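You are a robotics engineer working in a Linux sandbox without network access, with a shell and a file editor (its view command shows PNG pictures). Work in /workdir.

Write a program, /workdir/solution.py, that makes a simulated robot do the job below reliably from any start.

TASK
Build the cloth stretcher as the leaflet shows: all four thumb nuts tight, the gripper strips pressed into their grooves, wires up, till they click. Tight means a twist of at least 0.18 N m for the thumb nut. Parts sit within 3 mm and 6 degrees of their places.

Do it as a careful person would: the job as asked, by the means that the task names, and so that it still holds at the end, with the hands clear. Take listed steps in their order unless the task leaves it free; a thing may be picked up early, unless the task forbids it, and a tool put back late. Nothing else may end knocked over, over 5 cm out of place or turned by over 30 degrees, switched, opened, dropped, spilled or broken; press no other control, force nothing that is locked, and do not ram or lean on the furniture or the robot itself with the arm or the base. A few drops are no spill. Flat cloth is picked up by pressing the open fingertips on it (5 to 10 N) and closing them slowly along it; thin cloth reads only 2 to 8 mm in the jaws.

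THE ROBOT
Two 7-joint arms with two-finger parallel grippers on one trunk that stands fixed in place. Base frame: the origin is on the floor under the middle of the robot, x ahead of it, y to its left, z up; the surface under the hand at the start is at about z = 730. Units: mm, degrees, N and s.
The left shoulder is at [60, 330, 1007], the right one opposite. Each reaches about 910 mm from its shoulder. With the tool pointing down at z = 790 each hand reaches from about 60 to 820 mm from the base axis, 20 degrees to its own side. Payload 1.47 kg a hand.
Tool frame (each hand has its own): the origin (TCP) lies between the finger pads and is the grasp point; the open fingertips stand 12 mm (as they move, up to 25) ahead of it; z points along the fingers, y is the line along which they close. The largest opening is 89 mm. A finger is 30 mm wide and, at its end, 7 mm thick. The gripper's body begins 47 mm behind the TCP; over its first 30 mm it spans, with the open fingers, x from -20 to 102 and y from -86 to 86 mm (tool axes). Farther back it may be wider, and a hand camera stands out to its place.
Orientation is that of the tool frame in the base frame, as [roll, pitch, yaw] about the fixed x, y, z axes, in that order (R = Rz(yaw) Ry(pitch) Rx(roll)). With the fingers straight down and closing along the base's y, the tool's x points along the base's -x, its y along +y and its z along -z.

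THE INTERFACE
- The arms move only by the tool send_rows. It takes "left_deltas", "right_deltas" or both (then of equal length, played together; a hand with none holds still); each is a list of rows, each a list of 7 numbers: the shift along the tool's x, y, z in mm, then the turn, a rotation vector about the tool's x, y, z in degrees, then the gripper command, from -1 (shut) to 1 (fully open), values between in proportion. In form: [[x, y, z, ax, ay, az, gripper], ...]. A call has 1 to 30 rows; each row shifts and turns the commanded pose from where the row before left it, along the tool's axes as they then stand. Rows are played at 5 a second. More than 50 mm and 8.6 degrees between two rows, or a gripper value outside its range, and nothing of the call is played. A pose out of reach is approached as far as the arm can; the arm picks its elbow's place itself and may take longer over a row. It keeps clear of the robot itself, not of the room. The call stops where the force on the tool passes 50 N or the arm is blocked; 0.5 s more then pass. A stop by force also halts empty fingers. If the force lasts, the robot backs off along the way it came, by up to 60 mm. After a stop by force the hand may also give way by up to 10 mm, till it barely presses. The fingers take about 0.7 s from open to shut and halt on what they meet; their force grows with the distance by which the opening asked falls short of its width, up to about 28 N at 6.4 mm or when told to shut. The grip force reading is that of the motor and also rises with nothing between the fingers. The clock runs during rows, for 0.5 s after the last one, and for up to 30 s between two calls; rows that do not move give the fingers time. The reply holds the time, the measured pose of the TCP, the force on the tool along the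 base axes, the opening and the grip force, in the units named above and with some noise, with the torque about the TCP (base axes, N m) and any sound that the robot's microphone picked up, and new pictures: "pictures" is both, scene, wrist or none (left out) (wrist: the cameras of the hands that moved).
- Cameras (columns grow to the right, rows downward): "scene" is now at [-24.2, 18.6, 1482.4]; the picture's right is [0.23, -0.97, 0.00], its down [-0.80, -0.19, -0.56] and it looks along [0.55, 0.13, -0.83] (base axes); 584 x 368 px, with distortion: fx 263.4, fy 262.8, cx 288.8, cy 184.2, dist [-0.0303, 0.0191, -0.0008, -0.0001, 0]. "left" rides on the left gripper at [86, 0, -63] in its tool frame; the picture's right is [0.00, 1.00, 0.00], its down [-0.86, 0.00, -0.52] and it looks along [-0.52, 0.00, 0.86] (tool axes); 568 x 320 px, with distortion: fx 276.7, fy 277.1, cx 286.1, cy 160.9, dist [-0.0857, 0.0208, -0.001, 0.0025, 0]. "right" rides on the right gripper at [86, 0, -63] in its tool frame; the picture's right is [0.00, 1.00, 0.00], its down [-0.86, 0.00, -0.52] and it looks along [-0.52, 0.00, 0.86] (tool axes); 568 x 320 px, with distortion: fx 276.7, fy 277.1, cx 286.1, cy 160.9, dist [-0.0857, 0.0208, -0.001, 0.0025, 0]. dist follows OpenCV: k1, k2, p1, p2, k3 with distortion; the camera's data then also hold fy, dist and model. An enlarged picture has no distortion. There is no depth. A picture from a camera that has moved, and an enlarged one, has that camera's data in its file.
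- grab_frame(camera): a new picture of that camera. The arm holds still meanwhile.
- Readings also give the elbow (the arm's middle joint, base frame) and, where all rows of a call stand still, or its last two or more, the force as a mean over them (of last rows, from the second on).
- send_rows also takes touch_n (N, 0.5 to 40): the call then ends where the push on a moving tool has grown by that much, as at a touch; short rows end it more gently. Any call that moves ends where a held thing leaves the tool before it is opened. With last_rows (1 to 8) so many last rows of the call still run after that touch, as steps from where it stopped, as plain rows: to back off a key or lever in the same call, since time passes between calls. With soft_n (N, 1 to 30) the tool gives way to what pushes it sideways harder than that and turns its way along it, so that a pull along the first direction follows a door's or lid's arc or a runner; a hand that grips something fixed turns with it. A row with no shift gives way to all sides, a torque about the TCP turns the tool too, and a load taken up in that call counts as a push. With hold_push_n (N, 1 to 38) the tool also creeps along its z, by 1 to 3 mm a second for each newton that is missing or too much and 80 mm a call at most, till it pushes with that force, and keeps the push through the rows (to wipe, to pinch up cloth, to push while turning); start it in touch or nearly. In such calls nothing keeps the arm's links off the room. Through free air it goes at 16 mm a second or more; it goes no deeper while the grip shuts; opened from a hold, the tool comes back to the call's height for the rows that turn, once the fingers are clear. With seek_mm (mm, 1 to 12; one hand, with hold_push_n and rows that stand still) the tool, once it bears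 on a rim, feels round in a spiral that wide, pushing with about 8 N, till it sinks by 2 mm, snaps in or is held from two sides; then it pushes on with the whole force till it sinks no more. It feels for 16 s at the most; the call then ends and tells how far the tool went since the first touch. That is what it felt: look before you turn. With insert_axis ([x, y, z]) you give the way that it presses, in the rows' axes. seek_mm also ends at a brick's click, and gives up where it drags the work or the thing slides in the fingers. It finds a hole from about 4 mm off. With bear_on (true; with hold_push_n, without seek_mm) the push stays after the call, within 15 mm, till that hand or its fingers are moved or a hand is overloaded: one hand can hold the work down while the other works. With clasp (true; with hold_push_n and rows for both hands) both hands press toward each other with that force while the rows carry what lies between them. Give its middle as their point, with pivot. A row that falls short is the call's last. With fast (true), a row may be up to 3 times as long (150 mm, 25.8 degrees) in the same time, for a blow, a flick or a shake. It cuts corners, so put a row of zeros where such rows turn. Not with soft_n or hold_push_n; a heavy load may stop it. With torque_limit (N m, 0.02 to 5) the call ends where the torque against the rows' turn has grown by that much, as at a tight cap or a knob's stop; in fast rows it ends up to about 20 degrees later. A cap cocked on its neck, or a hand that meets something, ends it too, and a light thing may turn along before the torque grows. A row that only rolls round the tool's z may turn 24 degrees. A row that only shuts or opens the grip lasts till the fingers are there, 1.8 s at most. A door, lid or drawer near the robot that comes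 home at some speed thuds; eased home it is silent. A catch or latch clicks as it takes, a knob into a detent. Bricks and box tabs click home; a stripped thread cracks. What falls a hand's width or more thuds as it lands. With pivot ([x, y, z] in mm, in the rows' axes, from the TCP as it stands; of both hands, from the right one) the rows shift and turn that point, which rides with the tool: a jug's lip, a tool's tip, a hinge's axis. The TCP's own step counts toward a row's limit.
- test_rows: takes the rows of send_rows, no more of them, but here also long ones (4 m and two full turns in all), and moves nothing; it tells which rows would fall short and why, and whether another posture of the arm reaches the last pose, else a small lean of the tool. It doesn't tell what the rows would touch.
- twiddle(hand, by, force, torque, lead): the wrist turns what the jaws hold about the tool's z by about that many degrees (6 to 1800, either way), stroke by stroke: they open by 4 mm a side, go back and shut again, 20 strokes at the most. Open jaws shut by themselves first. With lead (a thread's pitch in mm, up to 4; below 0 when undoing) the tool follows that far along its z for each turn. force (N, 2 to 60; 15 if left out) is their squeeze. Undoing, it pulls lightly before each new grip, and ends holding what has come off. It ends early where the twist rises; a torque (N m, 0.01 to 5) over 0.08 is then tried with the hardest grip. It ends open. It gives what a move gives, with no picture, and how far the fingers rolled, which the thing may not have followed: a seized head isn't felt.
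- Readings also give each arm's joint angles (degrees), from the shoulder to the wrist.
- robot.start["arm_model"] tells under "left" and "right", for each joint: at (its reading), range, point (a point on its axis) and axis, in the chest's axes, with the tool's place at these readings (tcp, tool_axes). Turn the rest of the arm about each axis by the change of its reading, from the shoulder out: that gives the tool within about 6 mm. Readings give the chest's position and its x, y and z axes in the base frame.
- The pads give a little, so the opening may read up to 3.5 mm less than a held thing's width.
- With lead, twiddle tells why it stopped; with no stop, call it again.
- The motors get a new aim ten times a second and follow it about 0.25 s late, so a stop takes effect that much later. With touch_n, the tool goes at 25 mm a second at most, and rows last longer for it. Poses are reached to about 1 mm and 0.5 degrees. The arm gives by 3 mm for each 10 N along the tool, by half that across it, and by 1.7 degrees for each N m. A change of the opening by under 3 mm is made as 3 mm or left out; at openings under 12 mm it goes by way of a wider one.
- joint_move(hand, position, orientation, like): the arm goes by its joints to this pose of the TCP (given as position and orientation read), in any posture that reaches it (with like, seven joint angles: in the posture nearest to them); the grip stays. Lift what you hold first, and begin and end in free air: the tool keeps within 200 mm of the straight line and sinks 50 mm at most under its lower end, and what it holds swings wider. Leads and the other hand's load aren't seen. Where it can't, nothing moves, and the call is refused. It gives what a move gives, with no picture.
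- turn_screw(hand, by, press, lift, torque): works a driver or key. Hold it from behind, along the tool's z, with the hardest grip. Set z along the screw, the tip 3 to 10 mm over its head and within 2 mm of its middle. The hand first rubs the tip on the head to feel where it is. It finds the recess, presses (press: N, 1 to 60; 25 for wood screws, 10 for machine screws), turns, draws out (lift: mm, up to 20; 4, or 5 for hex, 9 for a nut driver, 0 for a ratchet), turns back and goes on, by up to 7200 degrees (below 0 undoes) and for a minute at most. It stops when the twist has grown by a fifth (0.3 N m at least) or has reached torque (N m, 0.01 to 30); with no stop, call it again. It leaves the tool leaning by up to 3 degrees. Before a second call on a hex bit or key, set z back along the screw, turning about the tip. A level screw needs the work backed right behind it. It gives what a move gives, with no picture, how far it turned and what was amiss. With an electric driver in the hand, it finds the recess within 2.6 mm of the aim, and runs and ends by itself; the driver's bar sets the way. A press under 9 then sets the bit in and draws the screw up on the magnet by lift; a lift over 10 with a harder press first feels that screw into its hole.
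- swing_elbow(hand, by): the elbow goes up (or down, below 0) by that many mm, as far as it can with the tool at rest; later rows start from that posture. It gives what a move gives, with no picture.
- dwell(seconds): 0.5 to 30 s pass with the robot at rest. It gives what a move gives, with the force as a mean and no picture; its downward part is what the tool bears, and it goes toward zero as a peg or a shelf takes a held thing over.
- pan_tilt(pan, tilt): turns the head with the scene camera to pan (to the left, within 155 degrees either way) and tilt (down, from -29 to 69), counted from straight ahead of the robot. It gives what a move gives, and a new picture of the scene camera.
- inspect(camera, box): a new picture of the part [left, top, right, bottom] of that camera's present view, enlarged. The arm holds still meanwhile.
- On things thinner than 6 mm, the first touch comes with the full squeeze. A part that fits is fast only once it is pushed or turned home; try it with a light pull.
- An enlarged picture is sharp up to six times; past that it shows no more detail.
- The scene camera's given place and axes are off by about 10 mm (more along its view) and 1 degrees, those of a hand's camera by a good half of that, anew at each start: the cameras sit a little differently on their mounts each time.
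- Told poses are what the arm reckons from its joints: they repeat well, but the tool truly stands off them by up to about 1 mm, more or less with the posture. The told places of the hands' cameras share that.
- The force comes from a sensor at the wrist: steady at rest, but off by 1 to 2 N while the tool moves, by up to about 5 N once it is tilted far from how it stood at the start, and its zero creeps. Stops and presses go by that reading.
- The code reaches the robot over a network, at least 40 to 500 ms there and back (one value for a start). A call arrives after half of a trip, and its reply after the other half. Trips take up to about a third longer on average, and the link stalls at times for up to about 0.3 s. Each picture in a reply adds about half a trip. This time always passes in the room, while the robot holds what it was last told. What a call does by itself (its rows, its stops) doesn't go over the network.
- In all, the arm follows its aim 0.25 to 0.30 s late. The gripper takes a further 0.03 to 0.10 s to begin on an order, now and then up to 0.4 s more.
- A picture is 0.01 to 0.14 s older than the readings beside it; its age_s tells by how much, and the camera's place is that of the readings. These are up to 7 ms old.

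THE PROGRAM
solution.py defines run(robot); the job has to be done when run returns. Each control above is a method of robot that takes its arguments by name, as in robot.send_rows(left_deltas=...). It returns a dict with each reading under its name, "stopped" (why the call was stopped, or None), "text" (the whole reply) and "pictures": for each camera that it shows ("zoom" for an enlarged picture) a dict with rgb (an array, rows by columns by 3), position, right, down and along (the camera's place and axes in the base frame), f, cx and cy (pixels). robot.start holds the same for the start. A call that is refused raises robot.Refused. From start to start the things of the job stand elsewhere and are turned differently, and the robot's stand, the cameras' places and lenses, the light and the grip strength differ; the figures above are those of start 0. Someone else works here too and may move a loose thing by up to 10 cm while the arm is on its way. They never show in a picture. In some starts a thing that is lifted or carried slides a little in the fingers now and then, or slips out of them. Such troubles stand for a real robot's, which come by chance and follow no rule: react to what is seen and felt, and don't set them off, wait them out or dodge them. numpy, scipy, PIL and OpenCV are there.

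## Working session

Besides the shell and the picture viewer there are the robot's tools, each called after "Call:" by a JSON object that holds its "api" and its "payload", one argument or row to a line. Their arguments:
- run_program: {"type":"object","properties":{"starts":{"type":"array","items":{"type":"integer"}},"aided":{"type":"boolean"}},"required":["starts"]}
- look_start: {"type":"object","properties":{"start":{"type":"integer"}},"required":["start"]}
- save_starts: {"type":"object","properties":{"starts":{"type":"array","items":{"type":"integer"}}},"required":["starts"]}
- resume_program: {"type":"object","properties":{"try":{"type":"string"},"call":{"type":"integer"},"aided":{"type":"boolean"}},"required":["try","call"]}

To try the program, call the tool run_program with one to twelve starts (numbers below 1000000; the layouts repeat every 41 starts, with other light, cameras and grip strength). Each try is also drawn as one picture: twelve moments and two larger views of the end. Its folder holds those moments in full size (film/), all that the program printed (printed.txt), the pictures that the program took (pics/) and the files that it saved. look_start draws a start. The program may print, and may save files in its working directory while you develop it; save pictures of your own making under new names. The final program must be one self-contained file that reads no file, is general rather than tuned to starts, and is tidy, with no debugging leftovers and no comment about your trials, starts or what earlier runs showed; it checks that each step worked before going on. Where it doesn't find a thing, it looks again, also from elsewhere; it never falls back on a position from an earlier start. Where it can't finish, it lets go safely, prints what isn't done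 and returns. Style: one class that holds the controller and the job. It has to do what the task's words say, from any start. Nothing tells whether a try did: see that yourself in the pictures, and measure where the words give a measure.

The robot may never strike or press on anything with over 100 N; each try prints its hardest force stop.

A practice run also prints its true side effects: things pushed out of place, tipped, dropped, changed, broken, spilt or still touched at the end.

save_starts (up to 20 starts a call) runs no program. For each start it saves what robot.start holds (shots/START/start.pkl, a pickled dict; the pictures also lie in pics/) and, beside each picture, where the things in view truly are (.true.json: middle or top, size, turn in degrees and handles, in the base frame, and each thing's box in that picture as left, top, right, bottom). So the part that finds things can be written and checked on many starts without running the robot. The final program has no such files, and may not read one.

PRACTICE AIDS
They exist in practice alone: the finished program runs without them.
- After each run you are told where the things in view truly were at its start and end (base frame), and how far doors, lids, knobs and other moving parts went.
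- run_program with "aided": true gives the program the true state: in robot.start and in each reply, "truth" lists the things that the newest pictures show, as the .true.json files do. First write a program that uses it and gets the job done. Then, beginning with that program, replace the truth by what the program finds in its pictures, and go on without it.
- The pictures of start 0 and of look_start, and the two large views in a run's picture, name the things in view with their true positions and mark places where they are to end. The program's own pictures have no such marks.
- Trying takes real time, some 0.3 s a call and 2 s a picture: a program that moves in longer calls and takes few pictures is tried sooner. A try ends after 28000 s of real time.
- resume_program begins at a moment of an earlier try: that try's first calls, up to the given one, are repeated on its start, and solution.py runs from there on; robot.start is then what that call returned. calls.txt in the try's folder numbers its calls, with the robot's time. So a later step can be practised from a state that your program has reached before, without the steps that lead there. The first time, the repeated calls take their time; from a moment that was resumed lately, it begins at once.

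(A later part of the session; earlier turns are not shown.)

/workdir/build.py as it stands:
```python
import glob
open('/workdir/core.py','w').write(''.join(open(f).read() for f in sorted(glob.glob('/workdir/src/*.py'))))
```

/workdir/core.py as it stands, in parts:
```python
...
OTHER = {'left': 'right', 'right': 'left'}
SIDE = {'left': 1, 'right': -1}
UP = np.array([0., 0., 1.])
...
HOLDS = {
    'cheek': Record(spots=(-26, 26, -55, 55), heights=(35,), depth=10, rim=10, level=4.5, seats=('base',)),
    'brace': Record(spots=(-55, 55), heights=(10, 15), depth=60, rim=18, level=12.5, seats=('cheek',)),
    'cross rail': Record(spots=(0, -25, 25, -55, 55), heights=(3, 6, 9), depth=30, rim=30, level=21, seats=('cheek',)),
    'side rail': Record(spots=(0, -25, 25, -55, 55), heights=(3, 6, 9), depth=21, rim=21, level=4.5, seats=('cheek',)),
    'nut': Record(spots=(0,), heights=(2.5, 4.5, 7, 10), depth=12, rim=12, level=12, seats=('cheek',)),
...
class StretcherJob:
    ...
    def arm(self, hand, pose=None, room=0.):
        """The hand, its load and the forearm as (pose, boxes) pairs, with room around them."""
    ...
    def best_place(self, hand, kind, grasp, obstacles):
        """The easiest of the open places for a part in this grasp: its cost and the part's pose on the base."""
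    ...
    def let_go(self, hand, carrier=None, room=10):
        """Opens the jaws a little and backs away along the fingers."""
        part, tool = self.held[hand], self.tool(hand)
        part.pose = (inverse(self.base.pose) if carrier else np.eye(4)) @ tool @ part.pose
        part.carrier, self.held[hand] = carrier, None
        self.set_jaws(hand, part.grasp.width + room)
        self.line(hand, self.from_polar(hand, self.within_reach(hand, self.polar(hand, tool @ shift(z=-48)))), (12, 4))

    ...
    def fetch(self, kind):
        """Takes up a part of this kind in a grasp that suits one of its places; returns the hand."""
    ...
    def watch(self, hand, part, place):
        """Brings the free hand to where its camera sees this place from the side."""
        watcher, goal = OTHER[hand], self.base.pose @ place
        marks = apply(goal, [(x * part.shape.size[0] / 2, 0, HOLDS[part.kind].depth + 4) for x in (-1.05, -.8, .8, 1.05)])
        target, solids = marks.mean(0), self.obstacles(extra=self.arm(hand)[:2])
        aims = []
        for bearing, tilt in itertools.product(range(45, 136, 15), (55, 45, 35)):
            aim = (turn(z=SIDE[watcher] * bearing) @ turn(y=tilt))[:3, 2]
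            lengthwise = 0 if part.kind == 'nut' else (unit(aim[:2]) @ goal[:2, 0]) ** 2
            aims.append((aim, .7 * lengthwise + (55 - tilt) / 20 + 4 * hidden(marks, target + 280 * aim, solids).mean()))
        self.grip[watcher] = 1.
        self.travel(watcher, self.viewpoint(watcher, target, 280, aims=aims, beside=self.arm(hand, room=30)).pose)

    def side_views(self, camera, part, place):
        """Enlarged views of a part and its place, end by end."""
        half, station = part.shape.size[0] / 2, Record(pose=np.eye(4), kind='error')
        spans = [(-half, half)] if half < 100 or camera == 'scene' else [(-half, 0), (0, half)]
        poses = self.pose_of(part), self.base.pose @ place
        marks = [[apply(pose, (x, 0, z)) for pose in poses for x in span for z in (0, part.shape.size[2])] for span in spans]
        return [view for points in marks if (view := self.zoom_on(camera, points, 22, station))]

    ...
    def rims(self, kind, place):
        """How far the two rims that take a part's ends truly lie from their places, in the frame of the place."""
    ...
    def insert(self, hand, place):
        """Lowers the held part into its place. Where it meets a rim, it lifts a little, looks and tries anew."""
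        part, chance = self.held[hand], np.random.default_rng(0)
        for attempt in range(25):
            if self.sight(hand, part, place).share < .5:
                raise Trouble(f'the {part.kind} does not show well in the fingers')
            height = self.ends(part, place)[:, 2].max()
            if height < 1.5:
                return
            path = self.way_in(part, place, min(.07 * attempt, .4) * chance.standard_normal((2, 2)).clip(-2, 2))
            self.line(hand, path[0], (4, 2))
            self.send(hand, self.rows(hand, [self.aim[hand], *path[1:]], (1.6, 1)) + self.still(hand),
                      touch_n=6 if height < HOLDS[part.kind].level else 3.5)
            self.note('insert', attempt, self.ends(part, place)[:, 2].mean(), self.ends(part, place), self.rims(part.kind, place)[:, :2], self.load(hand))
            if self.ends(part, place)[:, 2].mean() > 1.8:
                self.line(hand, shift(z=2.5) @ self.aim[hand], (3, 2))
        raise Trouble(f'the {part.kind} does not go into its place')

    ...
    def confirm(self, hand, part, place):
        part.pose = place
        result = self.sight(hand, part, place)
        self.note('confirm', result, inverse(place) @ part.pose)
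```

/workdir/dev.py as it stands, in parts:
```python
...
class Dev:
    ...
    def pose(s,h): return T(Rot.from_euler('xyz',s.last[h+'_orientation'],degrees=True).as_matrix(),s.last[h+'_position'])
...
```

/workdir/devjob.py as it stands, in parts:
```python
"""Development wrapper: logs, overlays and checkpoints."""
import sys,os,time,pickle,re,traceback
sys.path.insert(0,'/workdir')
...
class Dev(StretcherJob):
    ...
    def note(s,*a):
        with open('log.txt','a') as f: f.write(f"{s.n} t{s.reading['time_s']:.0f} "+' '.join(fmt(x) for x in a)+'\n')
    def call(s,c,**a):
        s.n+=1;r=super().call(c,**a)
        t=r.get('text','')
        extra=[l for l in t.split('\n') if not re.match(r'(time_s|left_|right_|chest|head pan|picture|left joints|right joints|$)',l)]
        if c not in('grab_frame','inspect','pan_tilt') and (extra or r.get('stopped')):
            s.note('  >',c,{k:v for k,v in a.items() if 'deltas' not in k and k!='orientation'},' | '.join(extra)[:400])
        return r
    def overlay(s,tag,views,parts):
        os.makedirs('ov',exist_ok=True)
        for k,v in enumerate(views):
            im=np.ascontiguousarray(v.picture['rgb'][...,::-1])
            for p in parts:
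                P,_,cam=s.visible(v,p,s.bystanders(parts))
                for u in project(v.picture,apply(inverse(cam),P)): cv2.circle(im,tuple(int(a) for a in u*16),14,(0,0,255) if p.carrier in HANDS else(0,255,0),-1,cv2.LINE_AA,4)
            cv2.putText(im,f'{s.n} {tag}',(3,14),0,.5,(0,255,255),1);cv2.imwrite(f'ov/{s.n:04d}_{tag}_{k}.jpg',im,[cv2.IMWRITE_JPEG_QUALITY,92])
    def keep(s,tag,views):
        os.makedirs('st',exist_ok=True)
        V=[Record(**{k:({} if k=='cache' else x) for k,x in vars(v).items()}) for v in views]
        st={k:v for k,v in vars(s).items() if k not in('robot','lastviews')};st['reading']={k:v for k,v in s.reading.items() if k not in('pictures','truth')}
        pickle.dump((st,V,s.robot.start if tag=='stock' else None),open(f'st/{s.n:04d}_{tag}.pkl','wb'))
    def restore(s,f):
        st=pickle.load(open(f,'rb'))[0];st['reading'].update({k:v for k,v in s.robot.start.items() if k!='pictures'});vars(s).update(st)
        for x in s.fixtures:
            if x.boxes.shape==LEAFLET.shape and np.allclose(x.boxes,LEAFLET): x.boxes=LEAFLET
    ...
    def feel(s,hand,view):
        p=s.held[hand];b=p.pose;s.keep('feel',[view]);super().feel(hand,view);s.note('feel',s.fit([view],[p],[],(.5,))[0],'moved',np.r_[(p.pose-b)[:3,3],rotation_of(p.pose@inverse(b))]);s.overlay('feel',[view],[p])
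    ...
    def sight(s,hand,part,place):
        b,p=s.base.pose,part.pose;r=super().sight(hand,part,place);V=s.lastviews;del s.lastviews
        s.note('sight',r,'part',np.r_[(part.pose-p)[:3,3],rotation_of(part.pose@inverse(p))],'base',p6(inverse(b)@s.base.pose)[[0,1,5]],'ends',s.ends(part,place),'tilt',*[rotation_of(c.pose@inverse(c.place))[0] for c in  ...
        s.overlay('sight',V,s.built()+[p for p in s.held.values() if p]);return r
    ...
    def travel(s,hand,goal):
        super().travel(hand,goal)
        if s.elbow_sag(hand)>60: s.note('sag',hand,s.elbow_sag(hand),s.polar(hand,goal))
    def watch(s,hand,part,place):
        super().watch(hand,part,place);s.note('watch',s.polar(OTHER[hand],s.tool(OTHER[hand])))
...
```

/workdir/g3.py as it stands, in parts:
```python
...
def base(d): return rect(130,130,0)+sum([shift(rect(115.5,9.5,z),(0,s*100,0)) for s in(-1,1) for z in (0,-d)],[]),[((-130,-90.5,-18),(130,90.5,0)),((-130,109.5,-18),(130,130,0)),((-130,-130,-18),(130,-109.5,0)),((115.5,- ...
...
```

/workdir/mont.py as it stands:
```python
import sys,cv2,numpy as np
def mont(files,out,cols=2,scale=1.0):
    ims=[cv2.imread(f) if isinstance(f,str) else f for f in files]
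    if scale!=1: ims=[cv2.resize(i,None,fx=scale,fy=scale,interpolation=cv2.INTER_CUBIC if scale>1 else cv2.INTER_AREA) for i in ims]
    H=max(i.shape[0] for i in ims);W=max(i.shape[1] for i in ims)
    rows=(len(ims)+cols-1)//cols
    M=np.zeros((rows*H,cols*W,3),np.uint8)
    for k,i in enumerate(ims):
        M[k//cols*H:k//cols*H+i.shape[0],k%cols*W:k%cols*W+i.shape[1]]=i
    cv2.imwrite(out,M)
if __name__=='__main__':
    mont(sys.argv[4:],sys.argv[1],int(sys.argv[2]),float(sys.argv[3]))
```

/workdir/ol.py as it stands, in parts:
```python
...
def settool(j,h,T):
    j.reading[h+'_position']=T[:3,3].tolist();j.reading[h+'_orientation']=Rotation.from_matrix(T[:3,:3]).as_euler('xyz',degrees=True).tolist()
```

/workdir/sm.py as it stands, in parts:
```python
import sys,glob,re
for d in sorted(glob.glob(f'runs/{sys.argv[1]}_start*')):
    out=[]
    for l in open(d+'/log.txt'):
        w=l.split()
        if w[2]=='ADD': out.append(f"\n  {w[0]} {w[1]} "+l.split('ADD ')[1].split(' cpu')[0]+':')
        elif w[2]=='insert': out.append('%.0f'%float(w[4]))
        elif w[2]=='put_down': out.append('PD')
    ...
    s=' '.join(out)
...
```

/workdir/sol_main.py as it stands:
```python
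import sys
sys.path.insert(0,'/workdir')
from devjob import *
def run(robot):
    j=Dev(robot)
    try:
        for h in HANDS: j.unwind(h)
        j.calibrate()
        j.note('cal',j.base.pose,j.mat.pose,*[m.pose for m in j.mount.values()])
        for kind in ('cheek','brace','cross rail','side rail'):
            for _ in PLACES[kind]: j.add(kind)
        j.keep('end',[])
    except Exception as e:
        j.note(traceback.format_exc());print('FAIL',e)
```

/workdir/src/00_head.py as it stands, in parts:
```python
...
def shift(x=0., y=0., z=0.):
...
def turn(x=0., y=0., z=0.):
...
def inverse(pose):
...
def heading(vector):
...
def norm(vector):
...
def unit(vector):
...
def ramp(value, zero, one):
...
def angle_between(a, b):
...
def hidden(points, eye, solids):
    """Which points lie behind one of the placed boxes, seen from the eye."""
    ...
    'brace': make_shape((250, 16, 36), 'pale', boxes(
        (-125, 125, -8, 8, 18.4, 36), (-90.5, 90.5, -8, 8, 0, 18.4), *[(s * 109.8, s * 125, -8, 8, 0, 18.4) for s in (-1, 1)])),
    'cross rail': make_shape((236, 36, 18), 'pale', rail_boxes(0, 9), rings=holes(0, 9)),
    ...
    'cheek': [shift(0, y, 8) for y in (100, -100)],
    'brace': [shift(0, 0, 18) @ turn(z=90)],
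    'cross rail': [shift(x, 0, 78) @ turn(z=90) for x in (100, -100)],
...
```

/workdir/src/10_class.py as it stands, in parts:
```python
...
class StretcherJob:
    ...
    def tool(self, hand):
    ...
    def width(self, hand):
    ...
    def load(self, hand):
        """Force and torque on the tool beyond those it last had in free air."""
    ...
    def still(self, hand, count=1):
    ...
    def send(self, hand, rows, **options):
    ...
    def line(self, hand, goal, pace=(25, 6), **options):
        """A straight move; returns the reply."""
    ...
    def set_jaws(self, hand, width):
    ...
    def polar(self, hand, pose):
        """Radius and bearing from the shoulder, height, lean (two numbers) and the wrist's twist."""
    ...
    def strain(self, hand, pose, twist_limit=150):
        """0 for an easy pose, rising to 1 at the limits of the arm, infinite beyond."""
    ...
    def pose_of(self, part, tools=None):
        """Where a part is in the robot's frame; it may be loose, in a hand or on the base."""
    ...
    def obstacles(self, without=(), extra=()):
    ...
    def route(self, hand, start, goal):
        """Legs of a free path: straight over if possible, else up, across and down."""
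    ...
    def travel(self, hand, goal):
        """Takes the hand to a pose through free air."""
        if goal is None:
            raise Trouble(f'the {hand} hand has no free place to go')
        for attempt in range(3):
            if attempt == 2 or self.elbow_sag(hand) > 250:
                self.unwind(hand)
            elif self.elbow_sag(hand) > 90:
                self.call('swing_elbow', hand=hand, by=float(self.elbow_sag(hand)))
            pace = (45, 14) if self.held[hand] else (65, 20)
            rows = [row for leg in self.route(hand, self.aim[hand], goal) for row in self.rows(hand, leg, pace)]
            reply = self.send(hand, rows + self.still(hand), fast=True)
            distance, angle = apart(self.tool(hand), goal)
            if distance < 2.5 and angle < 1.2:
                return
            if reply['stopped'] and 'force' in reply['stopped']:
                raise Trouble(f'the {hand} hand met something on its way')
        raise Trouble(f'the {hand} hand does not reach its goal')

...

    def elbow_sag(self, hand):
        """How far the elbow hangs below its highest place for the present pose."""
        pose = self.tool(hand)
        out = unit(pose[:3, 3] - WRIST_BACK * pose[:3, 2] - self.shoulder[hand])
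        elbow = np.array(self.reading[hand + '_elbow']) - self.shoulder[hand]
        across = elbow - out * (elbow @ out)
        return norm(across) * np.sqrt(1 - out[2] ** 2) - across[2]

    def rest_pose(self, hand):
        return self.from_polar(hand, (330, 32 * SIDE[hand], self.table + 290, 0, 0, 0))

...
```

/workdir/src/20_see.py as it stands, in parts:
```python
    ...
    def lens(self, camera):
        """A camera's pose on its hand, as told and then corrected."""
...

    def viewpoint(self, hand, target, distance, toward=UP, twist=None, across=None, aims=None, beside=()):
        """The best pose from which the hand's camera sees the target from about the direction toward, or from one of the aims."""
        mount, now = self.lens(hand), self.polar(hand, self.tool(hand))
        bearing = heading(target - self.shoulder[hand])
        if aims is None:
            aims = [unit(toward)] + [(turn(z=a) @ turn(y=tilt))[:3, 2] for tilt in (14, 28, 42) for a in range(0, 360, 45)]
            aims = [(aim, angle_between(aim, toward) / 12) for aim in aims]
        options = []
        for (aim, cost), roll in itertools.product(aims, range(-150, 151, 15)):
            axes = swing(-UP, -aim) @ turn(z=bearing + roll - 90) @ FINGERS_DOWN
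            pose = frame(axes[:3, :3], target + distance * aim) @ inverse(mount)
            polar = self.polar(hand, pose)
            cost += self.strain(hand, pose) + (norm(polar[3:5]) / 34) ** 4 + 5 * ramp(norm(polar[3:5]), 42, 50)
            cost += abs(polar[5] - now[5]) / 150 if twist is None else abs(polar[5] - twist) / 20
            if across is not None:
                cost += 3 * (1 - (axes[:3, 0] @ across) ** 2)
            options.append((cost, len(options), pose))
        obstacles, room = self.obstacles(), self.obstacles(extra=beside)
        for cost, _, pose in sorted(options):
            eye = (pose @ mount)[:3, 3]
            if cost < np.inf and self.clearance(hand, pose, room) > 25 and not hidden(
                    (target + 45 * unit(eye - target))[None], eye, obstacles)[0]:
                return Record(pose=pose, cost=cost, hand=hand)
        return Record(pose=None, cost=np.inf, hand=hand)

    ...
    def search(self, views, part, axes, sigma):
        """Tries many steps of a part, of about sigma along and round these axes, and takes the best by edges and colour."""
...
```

```bash
cd /workdir && python sm.py 016 | cut -c1-900; cat runs/016_start*/res.txt | python -c "
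import sys,numpy as np
np.set_printoptions(precision=2,suppress=True)
a=np.loadtxt(sys.stdin)
for k in (0,1):
  b=a[(a[:,1]==k)&(abs(a[:,2:5]).max(1)<4)];print(k,len(b),b[:,2:8].std(0),np.percentile(abs(b[:,2:8]),90,axis=0))
"; sed -n '/ADD brace/,/ADD cross/p' runs/016_start12/log.txt | grep -E 'sight|insert' | cut -c1-250 | head -14
```

```text
runs/016_start0  | cheek: sag170 2 -0 ok0.94(z-0.1)  | cheek: <76 right hand out of reach, approached as far as the arm can: row 1> sag96 0 ok0.93(z-0.1)  | brace: sag128 PD sag124 40 41 22 20 21 1 2 2 2 2 2 2 2 1 2 1 1 2 2 2 1 ok0.90(z0.8)  | cross rail: <289 right hand out of reach, approached as far as the arm can: row 1> sag76 sag61 -0 ok0.82(z-0.1)  | cross rail: sag72 30 1 0 ok0.98(z-0.2)  | side rail: sag68 0 ok0.96(z-0.3)  | side rail: sag71 -0 ok0.92(z-0.5)
runs/016_start1  | cheek: sag88 1 ok0.96(z-0.3)  | cheek: sag88 1 ok0.98(z-0.2)  | brace: sag306 6 1 ok0.95(z0.6)  | cross rail: sag63 sag62 1 ok0.95(z0.3)  | cross rail: 
  EXC raise Trouble(f'the {hand} hand has no free place to go') core.Trouble: the right hand has no free place to go
runs/016_start12  | cheek: sag168 0 ok0.93(z0.0)  | cheek: <69 right hand out of reach, approached as far as the arm can: row 1> sag93 -0 ok0.89(z-0.1)  | brace: sag68 PD sag69 sag120 43 39 1 2 2 2 2 2 2 2 2 2 2 2 2 2 2 2 2 2 2 2 2 2 2 
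  EXC aise Trouble(f'the {part.kind} does not go into its place') core.Trouble: the brace does not go into its place
runs/016_start4  | cheek: sag61 sag159 -0 ok0.93(z-0.6)  | cheek: <69 left hand out of reach, approached as far as the arm can: row 1> 1 ok0.91(z-0.2)  | brace: PD sag76 sag86 19 2 2 2 2 2 2 1 1 1 ok0.92(z0.9)  | cross rail: 1 ok0.98(z0.1)  | cross rail: 
  EXC ir/core.py", line 544, in route raise Trouble('no free way for the arm') core.Trouble: no free way for the arm
runs/016_start7  | cheek: sag143 9 4 2 -0 ok0.94(z0.0)  | cheek: <95 right hand out of reach, approached as far as the arm can: row 1> sag173 0 ok0.92(z0.1)  | brace: <129 right hand out of reach, approached as far as the arm can: row 8 (row > <130 right hand out of reach, approached as far as the arm can: row 1> <131 right hand out of reach, approached as far as the arm can: row 1 (row > <132 right hand out of reach, approached as far as the arm can: row 1 (row > 
  EXC raise Trouble(f'the {hand} hand does not reach its goal') core.Trouble: the right hand does not reach its goal
runs/016_start8  | cheek: 4 2 -0 ok0.86(z-0.3)  | cheek: 1 ok0.90(z-0.3)  | brace: sag66 sag165 PD 
  EXC  raise Trouble(f'the {hand} hand has no free place to go') core.Trouble: the left hand has no free place to go
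0 315 [0.32 0.36 0.49 0.15 0.14 0.14] [0.53 0.58 0.63 0.25 0.21 0.23]
1 235 [0.81 0.45 0.73 0.16 0.17 0.17] [1.25 0.7  1.19 0.28 0.26 0.26]
138 t252 sight {share=0.91 count=486} part [-0.43 -0.42 -0.64 -0.08 0.37 0.29] base [ 0.09 -0.95 0.06] ends [[ 1.3 0.98 74.54] [ 1.28 -0.57 72.78]] tilt -0.21 0.19 sh 0.91 0.79 0.90
140 t261 insert 0 43.06 [[-0.86 -0.03 40.8 ] [-0.91 0.17 45.32]] [[ 0.08 -0.14] [ 0.11 -0.17]] [-0.1 0.2 0.8 -0.12 0.01 -0.04]
145 t263 sight {share=0.89 count=388} part [ 0.07 -0.15 -0.74 0.03 0.99 -0.02] base [-0.19 0.25 0.03] ends [[-0.74 -0.47 45.53] [-0.75 -0.3 47.7 ]] tilt -0.19 -0.03 sh 0.91 0.81 0.95
147 t271 insert 1 39.27 [[-0.46 0.48 36.78] [-0.52 -0.05 41.76]] [[ 0.06 -0.14] [ 0.34 0.01]] [-0.6 0.1 0.8 -0.08 -0.01 -0.08]
152 t272 sight {share=0.76 count=368} part [-0.23 0.02 -1.02 0.01 1.06 -0.08] base [-0.12 0.54 0.07] ends [[-0.14 -0.15 42.73] [-0.14 0.02 44.01]] tilt -0.42 -0.04 sh 0.88 0.84 0.93
155 t286 insert 2 1.06 [[0.08 0.14 0.59] [0.08 0.3 1.53]] [[ 0.01 -0.15] [ 0.54 0.05]] [ 0.4 0.3 1.9 0.07 0.05 -0.16]
159 t286 sight {share=0.87 count=256} part [-0.22 0.02 -1. 0.03 0.69 -0.05] base [0.19 0.27 0. ] ends [[-0.03 0.29 2.75] [-0.03 0.61 1.4 ]] tilt -0.20 -0.04 sh 0.82 0.90 0.94
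161 t292 insert 3 1.70 [[-0.93 0.02 1.85] [-0.93 -0.35 1.55]] [[ 0.23 -0.36] [ 0.28 0.3 ]] [-0.8 0.6 1.2 -0.18 0. -0.11]
165 t292 sight {share=0.87 count=254} part [ 0. -0.04 -0.38 0.01 0.13 0.01] base [0.22 0.24 0.03] ends [[-1.18 0.28 2.37] [-1.19 -0.24 1.52]] tilt -0.16 -0.02 sh 0.81 0.91 0.93
167 t299 insert 4 2.04 [[-0.38 0.46 2.46] [-0.38 0.32 1.62]] [[ 0.23 -0.32] [ 0.22 0.28]] [-1.4 0.4 1.4 -0.08 0.03 -0.2 ]
172 t300 sight {share=0.89 count=257} part [-0.01 -0.04 -0.05 0.02 0. 0.03] base [-0.09 -0.05 0.01] ends [[-0.36 0.38 4.2 ] [-0.36 0.42 3.72]] tilt -0.21 -0.02 sh 0.82 0.91 0.93
174 t307 insert 5 2.25 [[-0.42 0.19 2.66] [-0.42 0.22 1.83]] [[ 0.24 -0.35] [ 0.23 0.4 ]] [-0.4 0.1 1.3 -0.04 0.03 -0.14]
179 t308 sight {share=0.88 count=256} part [ 0.08 -0.04 -0.05 0.07 0.17 0.01] base [ 0.03 -0.01 0.02] ends [[-0.02 0.52 4.37] [-0.03 0.46 3.28]] tilt -0.19 -0.09 sh 0.82 0.87 0.94
181 t315 insert 6 2.11 [[-0.8 0.01 2.83] [-0.8 -0.73 1.39]] [[ 0.26 -0.35] [ 0.25 0.44]] [-0.8 0.3 0.8 -0.11 0.02 -0.14]
```

```bash
cd /workdir && python - <<'E'
import pickle,numpy as np
s=pickle.load(open('shots/0/start.pkl','rb'))
for h in ('left','right'):
    m=s['arm_model'][h];print(h,{k:np.round(v,2).tolist() for k,v in m.items()})
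E
grep -E 'sag|out of reach|watch' runs/016_start7/log.txt runs/016_start4/log.txt -h | cut -c1-220; tail -5 runs/016_start4/log.txt | cut -c1-1200
```

```text
57 t95 sag right 142.58 [577.07 38.01 864.57 32.5 -53.68 -35.65]
57 t95 watch [576.99 38. 864.3 32.51 -53.61 -35.67]
95 t122  > swing_elbow {'hand': 'right', 'by': 142.68776078859247} right hand out of reach, approached as far as the arm can: row 1
110 t147 sag right 173.12 [480.91 18.7 864.26 49.05 -40.03 -15.17]
110 t147 watch [480.39 18.71 863.1 49.09 -39.98 -15.28]
129 t167  > send_rows {'fast': True} right hand out of reach, approached as far as the arm can: row 8 (row 8: joint 1 at its end (1 is at the shoulder); short by 6.0 mm and 1.0 degrees)
130 t168  > swing_elbow {'hand': 'right', 'by': 133.98163294636134} right hand out of reach, approached as far as the arm can: row 1
131 t169  > send_rows {'fast': True} right hand out of reach, approached as far as the arm can: row 1 (row 1: joint 1 at its end (1 is at the shoulder); short by 6.0 mm and 1.0 degrees)
132 t170  > send_rows {} right hand out of reach, approached as far as the arm can: row 1 (row 1: joint 1 at its end (1 is at the shoulder); short by 9.0 mm and 0.0 degrees)
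41 t80 sag left 61.28 [619.36 -38.17 946.61 -2.33 -10.42 117.01]
52 t102 sag left 159.03 [483.03 -35.55 875.94 12.93 -55.22 88.78]
52 t102 watch [482.87 -35.54 875.5 13.13 -55.05 88.63]
69 t120  > swing_elbow {'hand': 'left', 'by': 158.07595737777058} left hand out of reach, approached as far as the arm can: row 1
83 t149 watch [502.88 -3.4 868.2 -57.74 -24.83 -0.71]
112 t192 sag left 75.61 [569.91 -52.98 798.23 14.47 19.21 143.09]
132 t235 sag right 85.74 [ 476.95 38.6 927.49 -29.11 -48.15 -107.8 ]
132 t235 watch [ 477.96 38.43 926.3 -29.24 -48.26 -107.86]
220 t348 watch [383.97 39.38 929.1 -3.3 -77.99 -39.83]
230 t359 sight {share=0.97 count=559} part [-0.09 -0.01 -0.17 -0.15 0.09 0.02] base [-0.27 -0.21 0.06] ends [[-0.67 0.45 0.58] [-0.67 0.07 0.69]] tilt 0.09 -0.23 sh 0.94 0.86 0.98 0.95
236 t365 sight {share=0.98 count=803} part [ 0.51 0.86 0.06 0.03 0.5 -0.09] base [-0.15 -0.37 -0.07] ends [[-0.86 0.67 0.11] [-0.86 0.36 0. ]] tilt 0.14 -0.10 sh 0.96 0.85 0.91 0.99 0.98
236 t365 confirm {share=0.98 count=803} [-0.86  0.51  0.06 -0.5   0.03 -0.09]
236 t365 ADD cross rail cpu 52.31 real 342.45
236 t365 Traceback (most recent call last): File "solution.py", line 11, in run for _ in PLACES[kind]: j.add(kind) ~~~~~^^^^^^ File "/workdir/devjob.py", line 77, in add s.keep('add',[]);s.note('ADD',kind,'cpu',time.process_time(),'real',time.time()-s.t0);super().add(kind) ~~~~~~~~~~~^^^^^^ File "/workdir/core.py", line 1454, in add hand = self.fetch(kind) File "/workdir/core.py", line 1341, in fetch part = self.examine(part) File "/workdir/core.py", line 1117, in examine self.park(OTHER[hand]) ~~~~~~~~~^^^^^^^^^^^^^ File "/workdir/core.py", line 586, in park self.travel(hand, self.rest_pose(hand)) ~~~~~~~~~~~^^^^^^^^^^^^^^^^^^^^^^^^^^^^ File "/workdir/devjob.py", line 70, in travel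 super().travel(hand,goal) ~~~~~~~~~~~~~~^^^^^^^^^^^ File "/workdir/core.py", line 557, in travel rows = [row for leg in self.route(hand, self.aim[hand], goal) for row in self.rows(hand, leg, pace)] ~~~~~~~~~~^^^^^^^^^^^^^^^^^^^^^^^^^^^^ File "/workdir/core.py", line 544, in route raise Trouble('no free way for the arm') core.Trouble: no free way for the arm Traceback (most recent call last):
  File "<stdin>", line 4, in <module>
    return _wrapfunc(a, 'round', decimals=decimals, out=out)
    return _wrapit(obj, method, *args, **kwds)
    result = getattr(arr, method)(*args, **kwds)
numpy._core._exceptions._UFuncOutputCastingError: Cannot cast ufunc 'multiply' output from dtype('float64') to dtype('bool') with casting rule 'same_kind'
```

```bash
cd /workdir && python - <<'E'
import pickle,numpy as np
s=pickle.load(open('shots/0/start.pkl','rb'))
for h in ('left','right'):
    m=s['arm_model'][h];print(h,m)
E
grep -B1 -A3 'joint 1' runs/016_start7/log.txt | head -8 | cut -c1-250; sed -n 125,135p runs/016_start7/calls.txt | cut -c1-200
```

```text
left {'at': [-58.18, -28.92, 50.15, 128.12, 22.96, 72.86, 161.2], 'range': [[-175.0, 175.0], [-116.0, 118.0], [-175.0, 175.0], [-3.0, 181.0], [-175.0, 175.0], [-95.0, 178.0], [-175.0, 175.0]], 'point': [[60.0, 330.0, 0.0], [60.0, 330.0, 0.0], [-14.7, 209.6, 256.5], [35.1, 213.4, 272.7], [374.2, 298.0, 239.4], [374.2, 298.0, 239.4], [446.0, 322.5, 142.2]], 'axis': [[0.0, 0.0, -1.0], [-0.8497, 0.5272, 0.0], [0.255, 0.4109, -0.8753], [-0.1902, 0.9088, 0.3713], [-0.9033, -0.3101, 0.2965], [-0.3252, 0.9457, -0.0014], [0.0014, 0.002, 1.0]], 'slides': [False, False, False, False, False, False, False], 'tcp': [445.8, 322.2, -7.6], 'tool_axes': [[-1.0, -0.0031, 0.0014], [-0.0031, 1.0, -0.002], [-0.0014, -0.002, -1.0]]}
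right {'at': [45.84, -14.38, -7.43, 115.01, -1.84, 79.24, -140.89], 'range': [[-175.0, 175.0], [-116.0, 118.0], [-175.0, 175.0], [-3.0, 181.0], [-175.0, 175.0], [-95.0, 178.0], [-175.0, 175.0]], 'point': [[60.0, -330.0, 0.0], [60.0, -330.0, 0.0], [9.3, -382.2, 283.8], [49.3, -350.8, 296.7], [323.7, -131.9, 309.0], [323.7, -131.9, 309.0], [382.7, -84.1, 212.0]], 'axis': [[0.0, 0.0, 1.0], [-0.7174, 0.6967, 0.0], [-0.173, -0.1782, 0.9687], [-0.6241, 0.7807, 0.0321], [0.7637, 0.6181, -0.1864], [-0.6291, 0.7774, 0.0006], [-0.0002, 0.0007, -1.0]], 'slides': [False, False, False, False, False, False, False], 'tcp': [382.7, -84.0, 62.2], 'tool_axes': [[-1.0, 0.0022, 0.0002], [0.0022, 1.0, 0.0007], [-0.0002, 0.0007, -1.0]]}
126 t157 ADD brace cpu 31.26 real 183.36
129 t167  > send_rows {'fast': True} right hand out of reach, approached as far as the arm can: row 8 (row 8: joint 1 at its end (1 is at the shoulder); short by 6.0 mm and 1.0 degrees)
130 t168  > swing_elbow {'hand': 'right', 'by': 133.98163294636134} right hand out of reach, approached as far as the arm can: row 1
131 t169  > send_rows {'fast': True} right hand out of reach, approached as far as the arm can: row 1 (row 1: joint 1 at its end (1 is at the shoulder); short by 6.0 mm and 1.0 degrees)
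132 t170  > send_rows {} right hand out of reach, approached as far as the arm can: row 1 (row 1: joint 1 at its end (1 is at the shoulder); short by 9.0 mm and 0.0 degrees)
135 t179 Traceback (most recent call last): File "solution.py", line 11, in run for _ in PLACES[kind]: j.add(kind) ~~~~~^^^^^^ File "/workdir/devjob.py", line 77, in add s.keep('add',[]);s.note('ADD',kind,'cpu',time.process_time(),'real',time.time()-
125 157.8 s inspect
126 158.0 s inspect
127 162.2 s send_rows
128 164.5 s swing_elbow
129 167.1 s send_rows
130 168.0 s swing_elbow
131 168.9 s send_rows
132 169.7 s send_rows
133 174.6 s joint_move
134 175.4 s send_rows
135 179.3 s send_rows
```

```bash
cd /workdir && cat > ed.py <<'E'
def sub(f,a,b,n=1):
    s=open(f).read();assert a in s,(f,a);open(f,'w').write(s.replace(a,b,n))
def cut(f,a,b,new):
    s=open(f).read();i=s.index(a);j=s.index(b,i) if b else len(s);open(f,'w').write(s[:i]+new+s[j:])
H,C,S,F,P,B,N,R=['/workdir/src/'+x+'.py' for x in ('00_head','10_class','20_see','30_find','40_pick','50_build','60_fasten','70_run')]
E
python - <<'E'
from ed import *
sub(H,"(-125, 125, -8, 8, 18.4, 36), (-90.5, 90.5, -8, 8, 0, 18.4), *[(s * 109.8, s * 125, -8, 8, 0, 18.4)","(-125, 125, -8, 8, 18.2, 36), (-90.5, 90.5, -8, 8, 0, 18.2), *[(s * 109.8, s * 125, -8, 8, 0, 18.2)")
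sub(H,"'brace': [shift(0, 0, 18) @","'brace': [shift(0, 0, 18.7) @")
cut(C,"        for attempt in range(3):\n            if attempt == 2","            pace = (45","""        for attempt in range(5):
            if attempt == 2 or self.wound_up(hand):
                self.unwind(hand)
""")
cut(C,"    def elbow_sag","    def rest_pose",'''    def wound_up(self, hand):
        """Whether the arm has twisted toward its joints' ends or lets its elbow hang."""
        joints = np.array(self.reading[hand + '_joint angles'])
        return abs(joints[[0, 2, 4]]).max() > 140 or self.reading[hand + '_elbow'][2] < self.shoulder[hand][2] + 40

''')
cut(S,"    def viewpoint","        options = []",'''    def viewpoint(self, hand, target, distance, toward=UP, twist=None, across=None, aims=None, beside=()):
        """The best pose from which the hand's camera sees the target: from about the direction toward, or along one of the aims."""
        mount, now = self.lens(hand), self.polar(hand, self.tool(hand))
        bearing = heading(target - self.shoulder[hand])
        if aims is None:
            aims = [unit(toward)] + [(turn(z=a) @ turn(y=tilt))[:3, 2] for tilt in (14, 28, 42) for a in range(0, 360, 45)]
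            aims = [(aim, angle_between(aim, toward) / 12) for aim in aims]
''')
sub(S,"cost += self.strain(hand, pose) + (norm(polar[3:5]) / 34) ** 4 + 5 * ramp(norm(polar[3:5]), 42, 50)","cost += self.strain(hand, pose) + ((lean / 34) ** 4 if (lean := norm(polar[3:5])) < 52 else np.inf)")
cut(B,"        for bearing, tilt in itertools.product(range(45","    def side_views",'''        for bearing, tilt, further in itertools.product(range(45, 136, 15), (62, 52, 42), (1, 1.3)):
            aim = (turn(z=SIDE[watcher] * bearing) @ turn(y=tilt))[:3, 2] * further
            lengthwise = 0 if part.kind == 'nut' else (unit(aim[:2]) @ goal[:2, 0]) ** 2
            aims.append((aim, .7 * lengthwise + (62 - tilt) / 25 + further + 4 * hidden(marks, target + 310 * aim, solids).mean()))
        stand = self.viewpoint(watcher, target, 310, aims=aims, beside=self.arm(hand, room=20))
        if stand.cost < np.inf:
            self.grip[watcher] = 1.
            self.travel(watcher, stand.pose)

''')
sub(B,"if height < 1.5:","if height < 2.5:")
sub(B,"[:, 2].mean() > 1.8:","[:, 2].mean() > 2:")
sub('devjob.py',"        if s.elbow_sag(hand)>60: s.note('sag',hand,s.elbow_sag(hand),s.polar(hand,goal))","""        with open('joints.txt','a') as f: f.write(f"{s.n} {hand} {np.array(s.reading[hand+'_joint angles'])} {s.reading[hand+'_elbow'][2]} {s.polar(hand,goal)}\\n")
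    def unwind(s,hand):
        s.note('UNWIND',hand,s.reading[hand+'_joint angles']);super().unwind(hand)""")
E
python build.py; cat > t8.py <<'E'
from ol import *
import time
for f in ['runs/016_start1/st/','runs/016_start8/st/','runs/016_start4/st/','runs/016_start0/st/']:
  for g in sorted(glob.glob(f+'*feel.pkl'))[-4:]:
    j,V=load(g);h=V[0].camera;p=j.held[h];w=OTHER[h]
    place=j.best_place(h,p.kind,p.grasp,j.obstacles())[1]
    if place is None: continue
    settool(j,h,shift(z=HOLDS[p.kind].depth + 12) @ j.base.pose @ place @ inverse(p.pose))
    def travel(hand,goal):
        t=time.time();j.route(hand,j.tool(hand),goal);e=(goal@j.lens(hand))[:3,3]-(j.base.pose@place)[:3,3]
        print(p.kind,hand,j.polar(hand,goal),e,'%.1f'%(time.time()-t))
    j.travel=travel;t=time.time();j.watch(h,p,place);print('   %.1f'%(time.time()-t))
E
python t8.py; ls runs/016_start0/st | tail -2
```

```text
cheek left [558.68 -37.63 932.18 -18.13 -11.3  108.57] [ 63.2  235.96 204.86] 0.0
   0.3
brace right [525.49  18.84 982.49  19.41   7.98 -60.99] [ 172.69 -172.81  254.85] 0.0
   0.3
cross rail right [579.06  11.49 980.36  35.97  -3.15 -51.15] [ 136.89 -237.08  179.54] 0.0
   0.3
cross rail right [ 478.47   10.81 1028.26   29.09   12.8   -47.38] [ 251.67 -251.61  223.2 ] 0.0
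   0.3
cheek right [399.27  10.33 894.47  30.75   0.81 -83.78] [  70.82 -264.39  159.54] 0.0
   0.3
brace left [ 525.23  -19.61 1038.2   -22.79    2.43   53.22] [224.48 224.57 312.11] 0.0
   0.3
brace right [646.15  23.64 979.79  25.12  -2.06 -52.01] [ 172.65 -172.67  254.85] 0.0
   0.3
cross rail right [569.04  25.59 983.54  32.07   4.14 -61.32] [ 193.54 -193.53  179.54] 0.0
   0.3
cross rail right [ 683.44   29.1  1011.95   15.99  -14.38 -112.99] [   0.11 -244.29  224.85] 0.0
   0.3
cross rail right [615.12  34.15 984.78  33.48  -4.87 -65.19] [ 193.61 -193.56  179.54] 0.0
   0.3
side rail right [ 550.08   25.05 1002.75   17.24  -12.44 -110.12] [   0.06 -244.33  215.85] 0.0
   0.3
side rail right [ 682.06   37.18  977.56   27.53  -13.98 -109.6 ] [  70.82 -264.38  170.54] 0.0
   0.3
0423_base.pkl
0423_end.pkl
```

```bash
cd /workdir && cp solution.py sol_main.py && cat > solution.py <<'E'
import sys
sys.path.insert(0,'/workdir')
from devjob import *
def run(robot):
    j=Dev(robot)
    try:
        j.restore('/workdir/runs/016_start0/st/0423_end.pkl')
        kind='nut'
        hand=j.fetch(kind);part=j.held[hand]
        cost,place=j.best_place(hand,kind,part.grasp,j.obstacles())
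        j.travel(hand,shift(z=24)@j.base.pose@place@inverse(part.pose))
        j.watch(hand,part,place)
        j.sight(hand,part,place)
        def st(t,r=None): j.note(t,inverse(j.base.pose@place)@j.pose_of(part),j.load(hand),j.width(hand),r and {k:v for k,v in r.items() if not k.startswith(('left_','right_','chest','head','text','pictures'))})
        goal=j.base.pose@place@shift(*j.rims(kind,place).mean(0)[:2])@inverse(part.pose)
        j.line(hand,shift(z=16)@goal,(4,2));st('above')
        j.keep('nut',[]);pickle.dump(place,open('place.pkl','wb'))
        r=j.line(hand,shift(z=4)@goal,(1,2),touch_n=3);st('touch',r)
        j.sight(hand,part,place)
        r=j.send(hand,j.still(hand,5),hold_push_n=5);st('push',r)
        for k in range(2):
            r=j.call('twiddle',hand=hand,by=360,force=15,torque=.25,lead=1);st('tw',r)
            j.overlay('tw',j.side_views(OTHER[hand],part,place),[part])
        j.keep('end',[])
    except Exception as e:
        j.note(traceback.format_exc());print('FAIL',e)
E
```

```text
(no output)
```

Call:
{"api": "resume_program", "payload": {
  "try": "016_start0",
  "call": 423
}}

```text
start 0: the program ran to its end; ended at 493 s after 5 calls; force stops 0; side effects: none; picture: runs/017_start0/film.png
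truly, at the start (base frame, mm): side cheek middle [552.0, -38.0, 788.0], turned 0.0 degrees; side cheek middle [552.0, -92.0, 788.0], turned 0.0 degrees; brace middle [552.0, 311.0, 756.0], turned 0.0 degrees; cross rail middle [672.0, 468.0, 747.0], turned -90.0 degrees; cross rail middle [597.0, 468.0, 747.0], turned -90.0 degrees; side rail middle [522.0, 468.0, 747.0], turned -90.0 degrees; side rail middle [408.0, 487.0, 747.0], turned 84.0 degrees; thumb nut middle [667.0, -357.0, 737.0], turned 74.0 degrees; thumb nut middle [451.0, -151.0, 745.0], turned 92.0 degrees; thumb nut middle [762.0, -256.0, 737.0], turned -173.0 degrees; thumb nut middle [704.0, -299.0, 745.0], turned -172.0 degrees; gripper strip middle [640.0, -148.0, 746.0], turned 0.0 degrees; gripper strip middle [640.0, -198.0, 746.0], turned 0.0 degrees; gripper strip middle [401.0, -320.0, 745.0], turned -113.0 degrees; gripper strip middle [408.0, -152.0, 746.0], turned -93.0 degrees; stretcher base middle [562.0, 140.0, 747.0], turned -90.0 degrees
truly, at the end (base frame, mm): side cheek middle [563.0, 240.0, 796.0], turned 0.0 degrees; side cheek middle [563.0, 40.0, 796.0], turned 0.0 degrees; brace middle [563.0, 140.0, 775.0], turned 90.0 degrees; cross rail middle [463.0, 140.0, 825.0], turned 90.0 degrees; cross rail middle [663.0, 140.0, 825.0], turned -90.0 degrees; side rail middle [564.0, 240.0, 825.0], turned 180.0 degrees; side rail middle [564.0, 40.0, 825.0], turned 0.0 degrees; thumb nut middle [667.0, -357.0, 737.0], turned 74.0 degrees; thumb nut middle [451.0, -151.0, 745.0], turned 92.0 degrees; thumb nut middle [762.0, -256.0, 737.0], turned -173.0 degrees; thumb nut middle [704.0, -299.0, 745.0], turned -171.0 degrees; gripper strip middle [640.0, -148.0, 746.0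], turned 0.0 degrees; gripper strip middle [640.0, -198.0, 746.0], turned 0.0 degrees; gripper strip middle [401.0, -320.0, 745.0], turned -114.0 degrees; gripper strip middle [408.0, -152.0, 746.0], turned -93.0 degrees; parts board middle [552.0, 140.0, 740.0], turned -90.0 degrees
FAIL 'left'
```

```bash
cd /workdir && cat runs/017_start0/log.txt | cut -c1-2000 | tail -3
```

```text
423 t483 UNWIND right (28.00 12.80 19.60 115.90 161.10 14.00 -161.10)
428 t493 Traceback (most recent call last): File "solution.py", line 9, in run hand=j.fetch(kind);part=j.held[hand] File "/workdir/core.py", line 1336, in fetch part = self.examine(part) File "/workdir/core.py", line 1119, in examine views.append(self.zoom_on(hand, corners(rough), 20)) ~~~~~~~~~~~~^^^^^^^^^^^^^^^^^^^^^^^^^^ File "/workdir/core.py", line 620, in zoom_on lens = self.robot.start['pictures'][camera] ~~~~~~~~~~~~~~~~~~~~~~~~~~~~^^^^^^^^ KeyError: 'left' 
```

```bash
cd /workdir && python - <<'E'
from ed import *
sub('devjob.py',"        for x in s.fixtures:","        s.robot.start['pictures']=pickle.load(open(sorted(glob.glob('/workdir/runs/*_start%s/st/*stock.pkl'%re.search(r'_start(\\d+)',f)[1]))[0],'rb'))[2]['pictures']\n        for x in s.fixtures:")
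sub('devjob.py',"import sys,os,","import glob,sys,os,")
E
python - <<'E'
import glob,pickle
f=sorted(glob.glob('/workdir/runs/*_start0/st/*stock.pkl'));print(f,pickle.load(open(f[0],'rb'))[2]['pictures'].keys())
E
```

```text
['/workdir/runs/010_start0/st/0038_stock.pkl', '/workdir/runs/011_start0/st/0039_stock.pkl', '/workdir/runs/015_start0/st/0039_stock.pkl', '/workdir/runs/016_start0/st/0038_stock.pkl'] dict_keys(['scene', 'right', 'left'])
```

Call:
{"api": "resume_program", "payload": {
  "try": "016_start0",
  "call": 423
}}

```text
start 0: the program ran to its end; ended at 579 s after 30 calls; force stops 0; side effects: none; picture: runs/018_start0/film.png
truly, at the start (base frame, mm): side cheek middle [552.0, -38.0, 788.0], turned 0.0 degrees; side cheek middle [552.0, -92.0, 788.0], turned 0.0 degrees; brace middle [552.0, 311.0, 756.0], turned 0.0 degrees; cross rail middle [672.0, 468.0, 747.0], turned -90.0 degrees; cross rail middle [597.0, 468.0, 747.0], turned -90.0 degrees; side rail middle [522.0, 468.0, 747.0], turned -90.0 degrees; side rail middle [408.0, 487.0, 747.0], turned 84.0 degrees; thumb nut middle [667.0, -357.0, 737.0], turned 74.0 degrees; thumb nut middle [451.0, -151.0, 745.0], turned 92.0 degrees; thumb nut middle [762.0, -256.0, 737.0], turned -173.0 degrees; thumb nut middle [704.0, -299.0, 745.0], turned -172.0 degrees; gripper strip middle [640.0, -148.0, 746.0], turned 0.0 degrees; gripper strip middle [640.0, -198.0, 746.0], turned 0.0 degrees; gripper strip middle [401.0, -320.0, 745.0], turned -113.0 degrees; gripper strip middle [408.0, -152.0, 746.0], turned -93.0 degrees; stretcher base middle [562.0, 140.0, 747.0], turned -90.0 degrees
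truly, at the end (base frame, mm): side cheek middle [563.0, 240.0, 796.0], turned 0.0 degrees; side cheek middle [563.0, 40.0, 796.0], turned 0.0 degrees; brace middle [563.0, 140.0, 775.0], turned 90.0 degrees; cross rail middle [463.0, 140.0, 825.0], turned 90.0 degrees; cross rail middle [664.0, 140.0, 825.0], turned -90.0 degrees; side rail middle [564.0, 241.0, 825.0], turned 180.0 degrees; side rail middle [564.0, 40.0, 825.0], turned 0.0 degrees; thumb nut middle [667.0, -357.0, 737.0], turned 74.0 degrees; thumb nut middle [663.0, 241.0, 845.0], turned 104.0 degrees; thumb nut middle [762.0, -256.0, 737.0], turned -173.0 degrees; thumb nut middle [704.0, -299.0, 745.0], turned -172.0 degrees; gripper strip middle [640.0, -148.0, 746.0], turned 0.0 degrees; gripper strip middle [640.0, -198.0, 746.0], turned 0.0 degrees; gripper strip middle [401.0, -321.0, 745.0], turned -114.0 degrees; gripper strip middle [408.0, -152.0, 746.0], turned -93.0 degrees; stretcher base middle [563.0, 140.0, 747.0], turned -90.0 degrees
```

```bash
cd /workdir && cat runs/018_start0/log.txt | cut -c1-700
```

```text
423 t483 UNWIND right (28.00 12.80 19.60 115.90 161.10 14.00 -161.10)
431 t496 identify {kind=nut pose=[ 449.84 -150.55  737.89   -0.     -0.      0.01] tint=0.86} {share=0.96 count=147} tilt 0.00
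431 t496 take nut {hand=left grasp={tool=[   0.     -0.     27.25 -178.46   23.51    0.  ] cost=0.00} opening=40.00 cost=0.97}
438 t505 feel {share=0.80 count=93} moved [-0.34 0.07 -0.21 0.01 0.03 0. ]
438 t505 taken w 25.00
440 t514 watch [745.38 32.82 983.6 26.79 -25.03 -87.47]
443 t514 sight {share=0.79 count=162} part [ 0.07 0.08 -0.23 0.01 0.28 0. ] base [-0.4 0.17 0.05] ends [[ 0.92 -0.72 24.49] [ 0.92 -0.92 24.61]] tilt -0.09 0.32 sh 0.94 0.92 0.88 0.88 0.95 1.00 0.91 0.87
444 t517 above [ 1.01 -0.13 15.75 -0.15 -0.27  0.07] [-0.2 0.1 0. -0.02 -0.03 0. ] 25.00 None
445 t520  > send_rows {'touch_n': 3} stopped in row 13 (left hand): the force on the tool changed by as much as was asked; the commanded pose now lies on the row's line, as far along as the tool got
445 t520 touch [ 0.07  0.55  4.65  0.03 -0.01  0.07] [-0.5 0. 0.5 0.03 0.04 0. ] 24.30 {'stopped': "stopped in row 13 (left hand): the force on the tool changed by as much as was asked; the commanded pose now lies on the row's line, as far along as the tool got", 'time_s': 520.2, "left joints allow a turn about the tool's z of": [170.0, -210.0], 'stopped in row 13 (left hand)': "the force on the tool changed by as much as was asked; the commanded pose now lies on the row's line, as far along as the tool got"}
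448 t520 sight {share=0.89 count=156} part [ 0.23 0.01 -0.78 -0.01 0.52 0. ] base [-0.02 -0.11 -0.04] ends [[0.11 0.68 5.43] [0.11 0.73 5.7 ]] tilt 0.22 0.24 sh 0.95 0.88 0.94 0.99 0.97 0.00 0.85 0.82
449 t523 push [-0.03  0.18  5.57  0.01 -0.43  0.11] [-5.5 0.7 5.5 0.08 0.14 -0.03] 24.30 {'stopped': None, 'time_s': 522.8, "left joints allow a turn about the tool's z of": [170.0, -210.0]}
450 t551  > twiddle {'hand': 'left', 'by': 360, 'force': 15, 'torque': 0.25, 'lead': 1} fingers rolled: 360.0 | strokes: 4
450 t551 tw [-0.   -0.18  4.07  0.13 -0.36 -0.2 ] [-0.2 0.2 0. -0.04 -0.03 0. ] 37.10 {'stopped': None, 'time_s': 550.6, 'fingers rolled': 360.0, 'strokes': 4}
452 t579  > twiddle {'hand': 'left', 'by': 360, 'force': 15, 'torque': 0.25, 'lead': 1} fingers rolled: 360.0 | strokes: 4
452 t579 tw [-0.63  1.37  3.08  0.55  0.05 -0.3 ] [-0.2 0. 0.1 -0.02 -0.03 0. ] 35.80 {'stopped': None, 'time_s': 578.9, 'fingers rolled': 360.0, 'strokes': 4}
```

```bash
cd /workdir && ls runs/018_start0/ov; python mont.py /tmp/m.png 3 0.8 runs/018_start0/ov/0448_sight_*.jpg runs/018_start0/ov/0443_sight_1.jpg runs/018_start0/ov/*tw*.jpg
```

```text
0431_id_0.jpg
0431_id_1.jpg
0438_feel_0.jpg
0443_sight_0.jpg
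0443_sight_1.jpg
0443_sight_2.jpg
0448_sight_0.jpg
0448_sight_1.jpg
0448_sight_2.jpg
0451_tw_0.jpg
0453_tw_0.jpg
```

View /tmp/m.png

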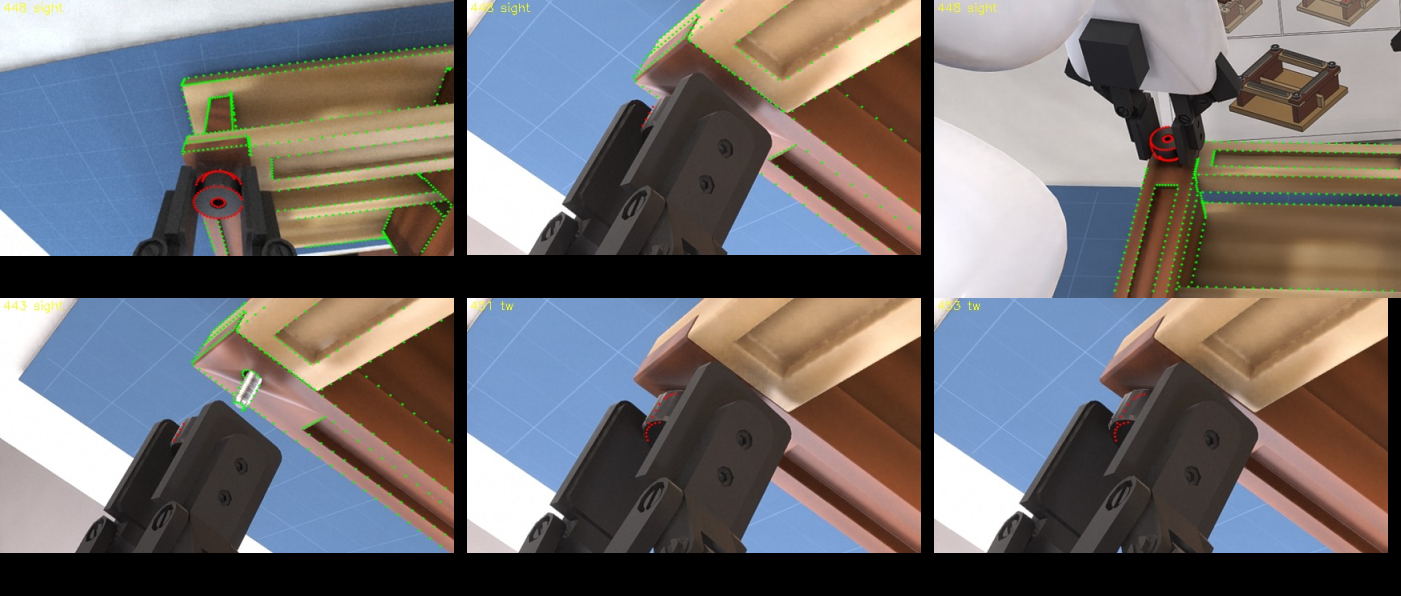

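```bash
cd /workdir && python - <<'E'
s=open('solution.py').read()
a=s.index("        r=j.send(hand,j.still(hand,5),hold")
b=s.index("        j.keep('end'")
s=s[:a]+'''        for k in range(3):
            r=j.call('twiddle',hand=hand,by=1800,force=15,torque=.3,lead=1);st('tw',r)
            if r['fingers rolled']<1790: break
        j.note(r['text'])
        j.set_jaws(hand,0);st('shut')
        r=j.send(hand,[[0,0,0,0,0,1.5,-1]]*14+j.still(hand),torque_limit=.25);st('chk',r)
        j.set_jaws(hand,36);st('open')
        j.let_go(hand,'base');part.place=place;j.confirm(hand,part,place)
'''+s[b:]
s=s.replace("        j.watch(hand,part,place)\n","")
open('solution.py','w').write(s)
E
```

```text
(no output)
```

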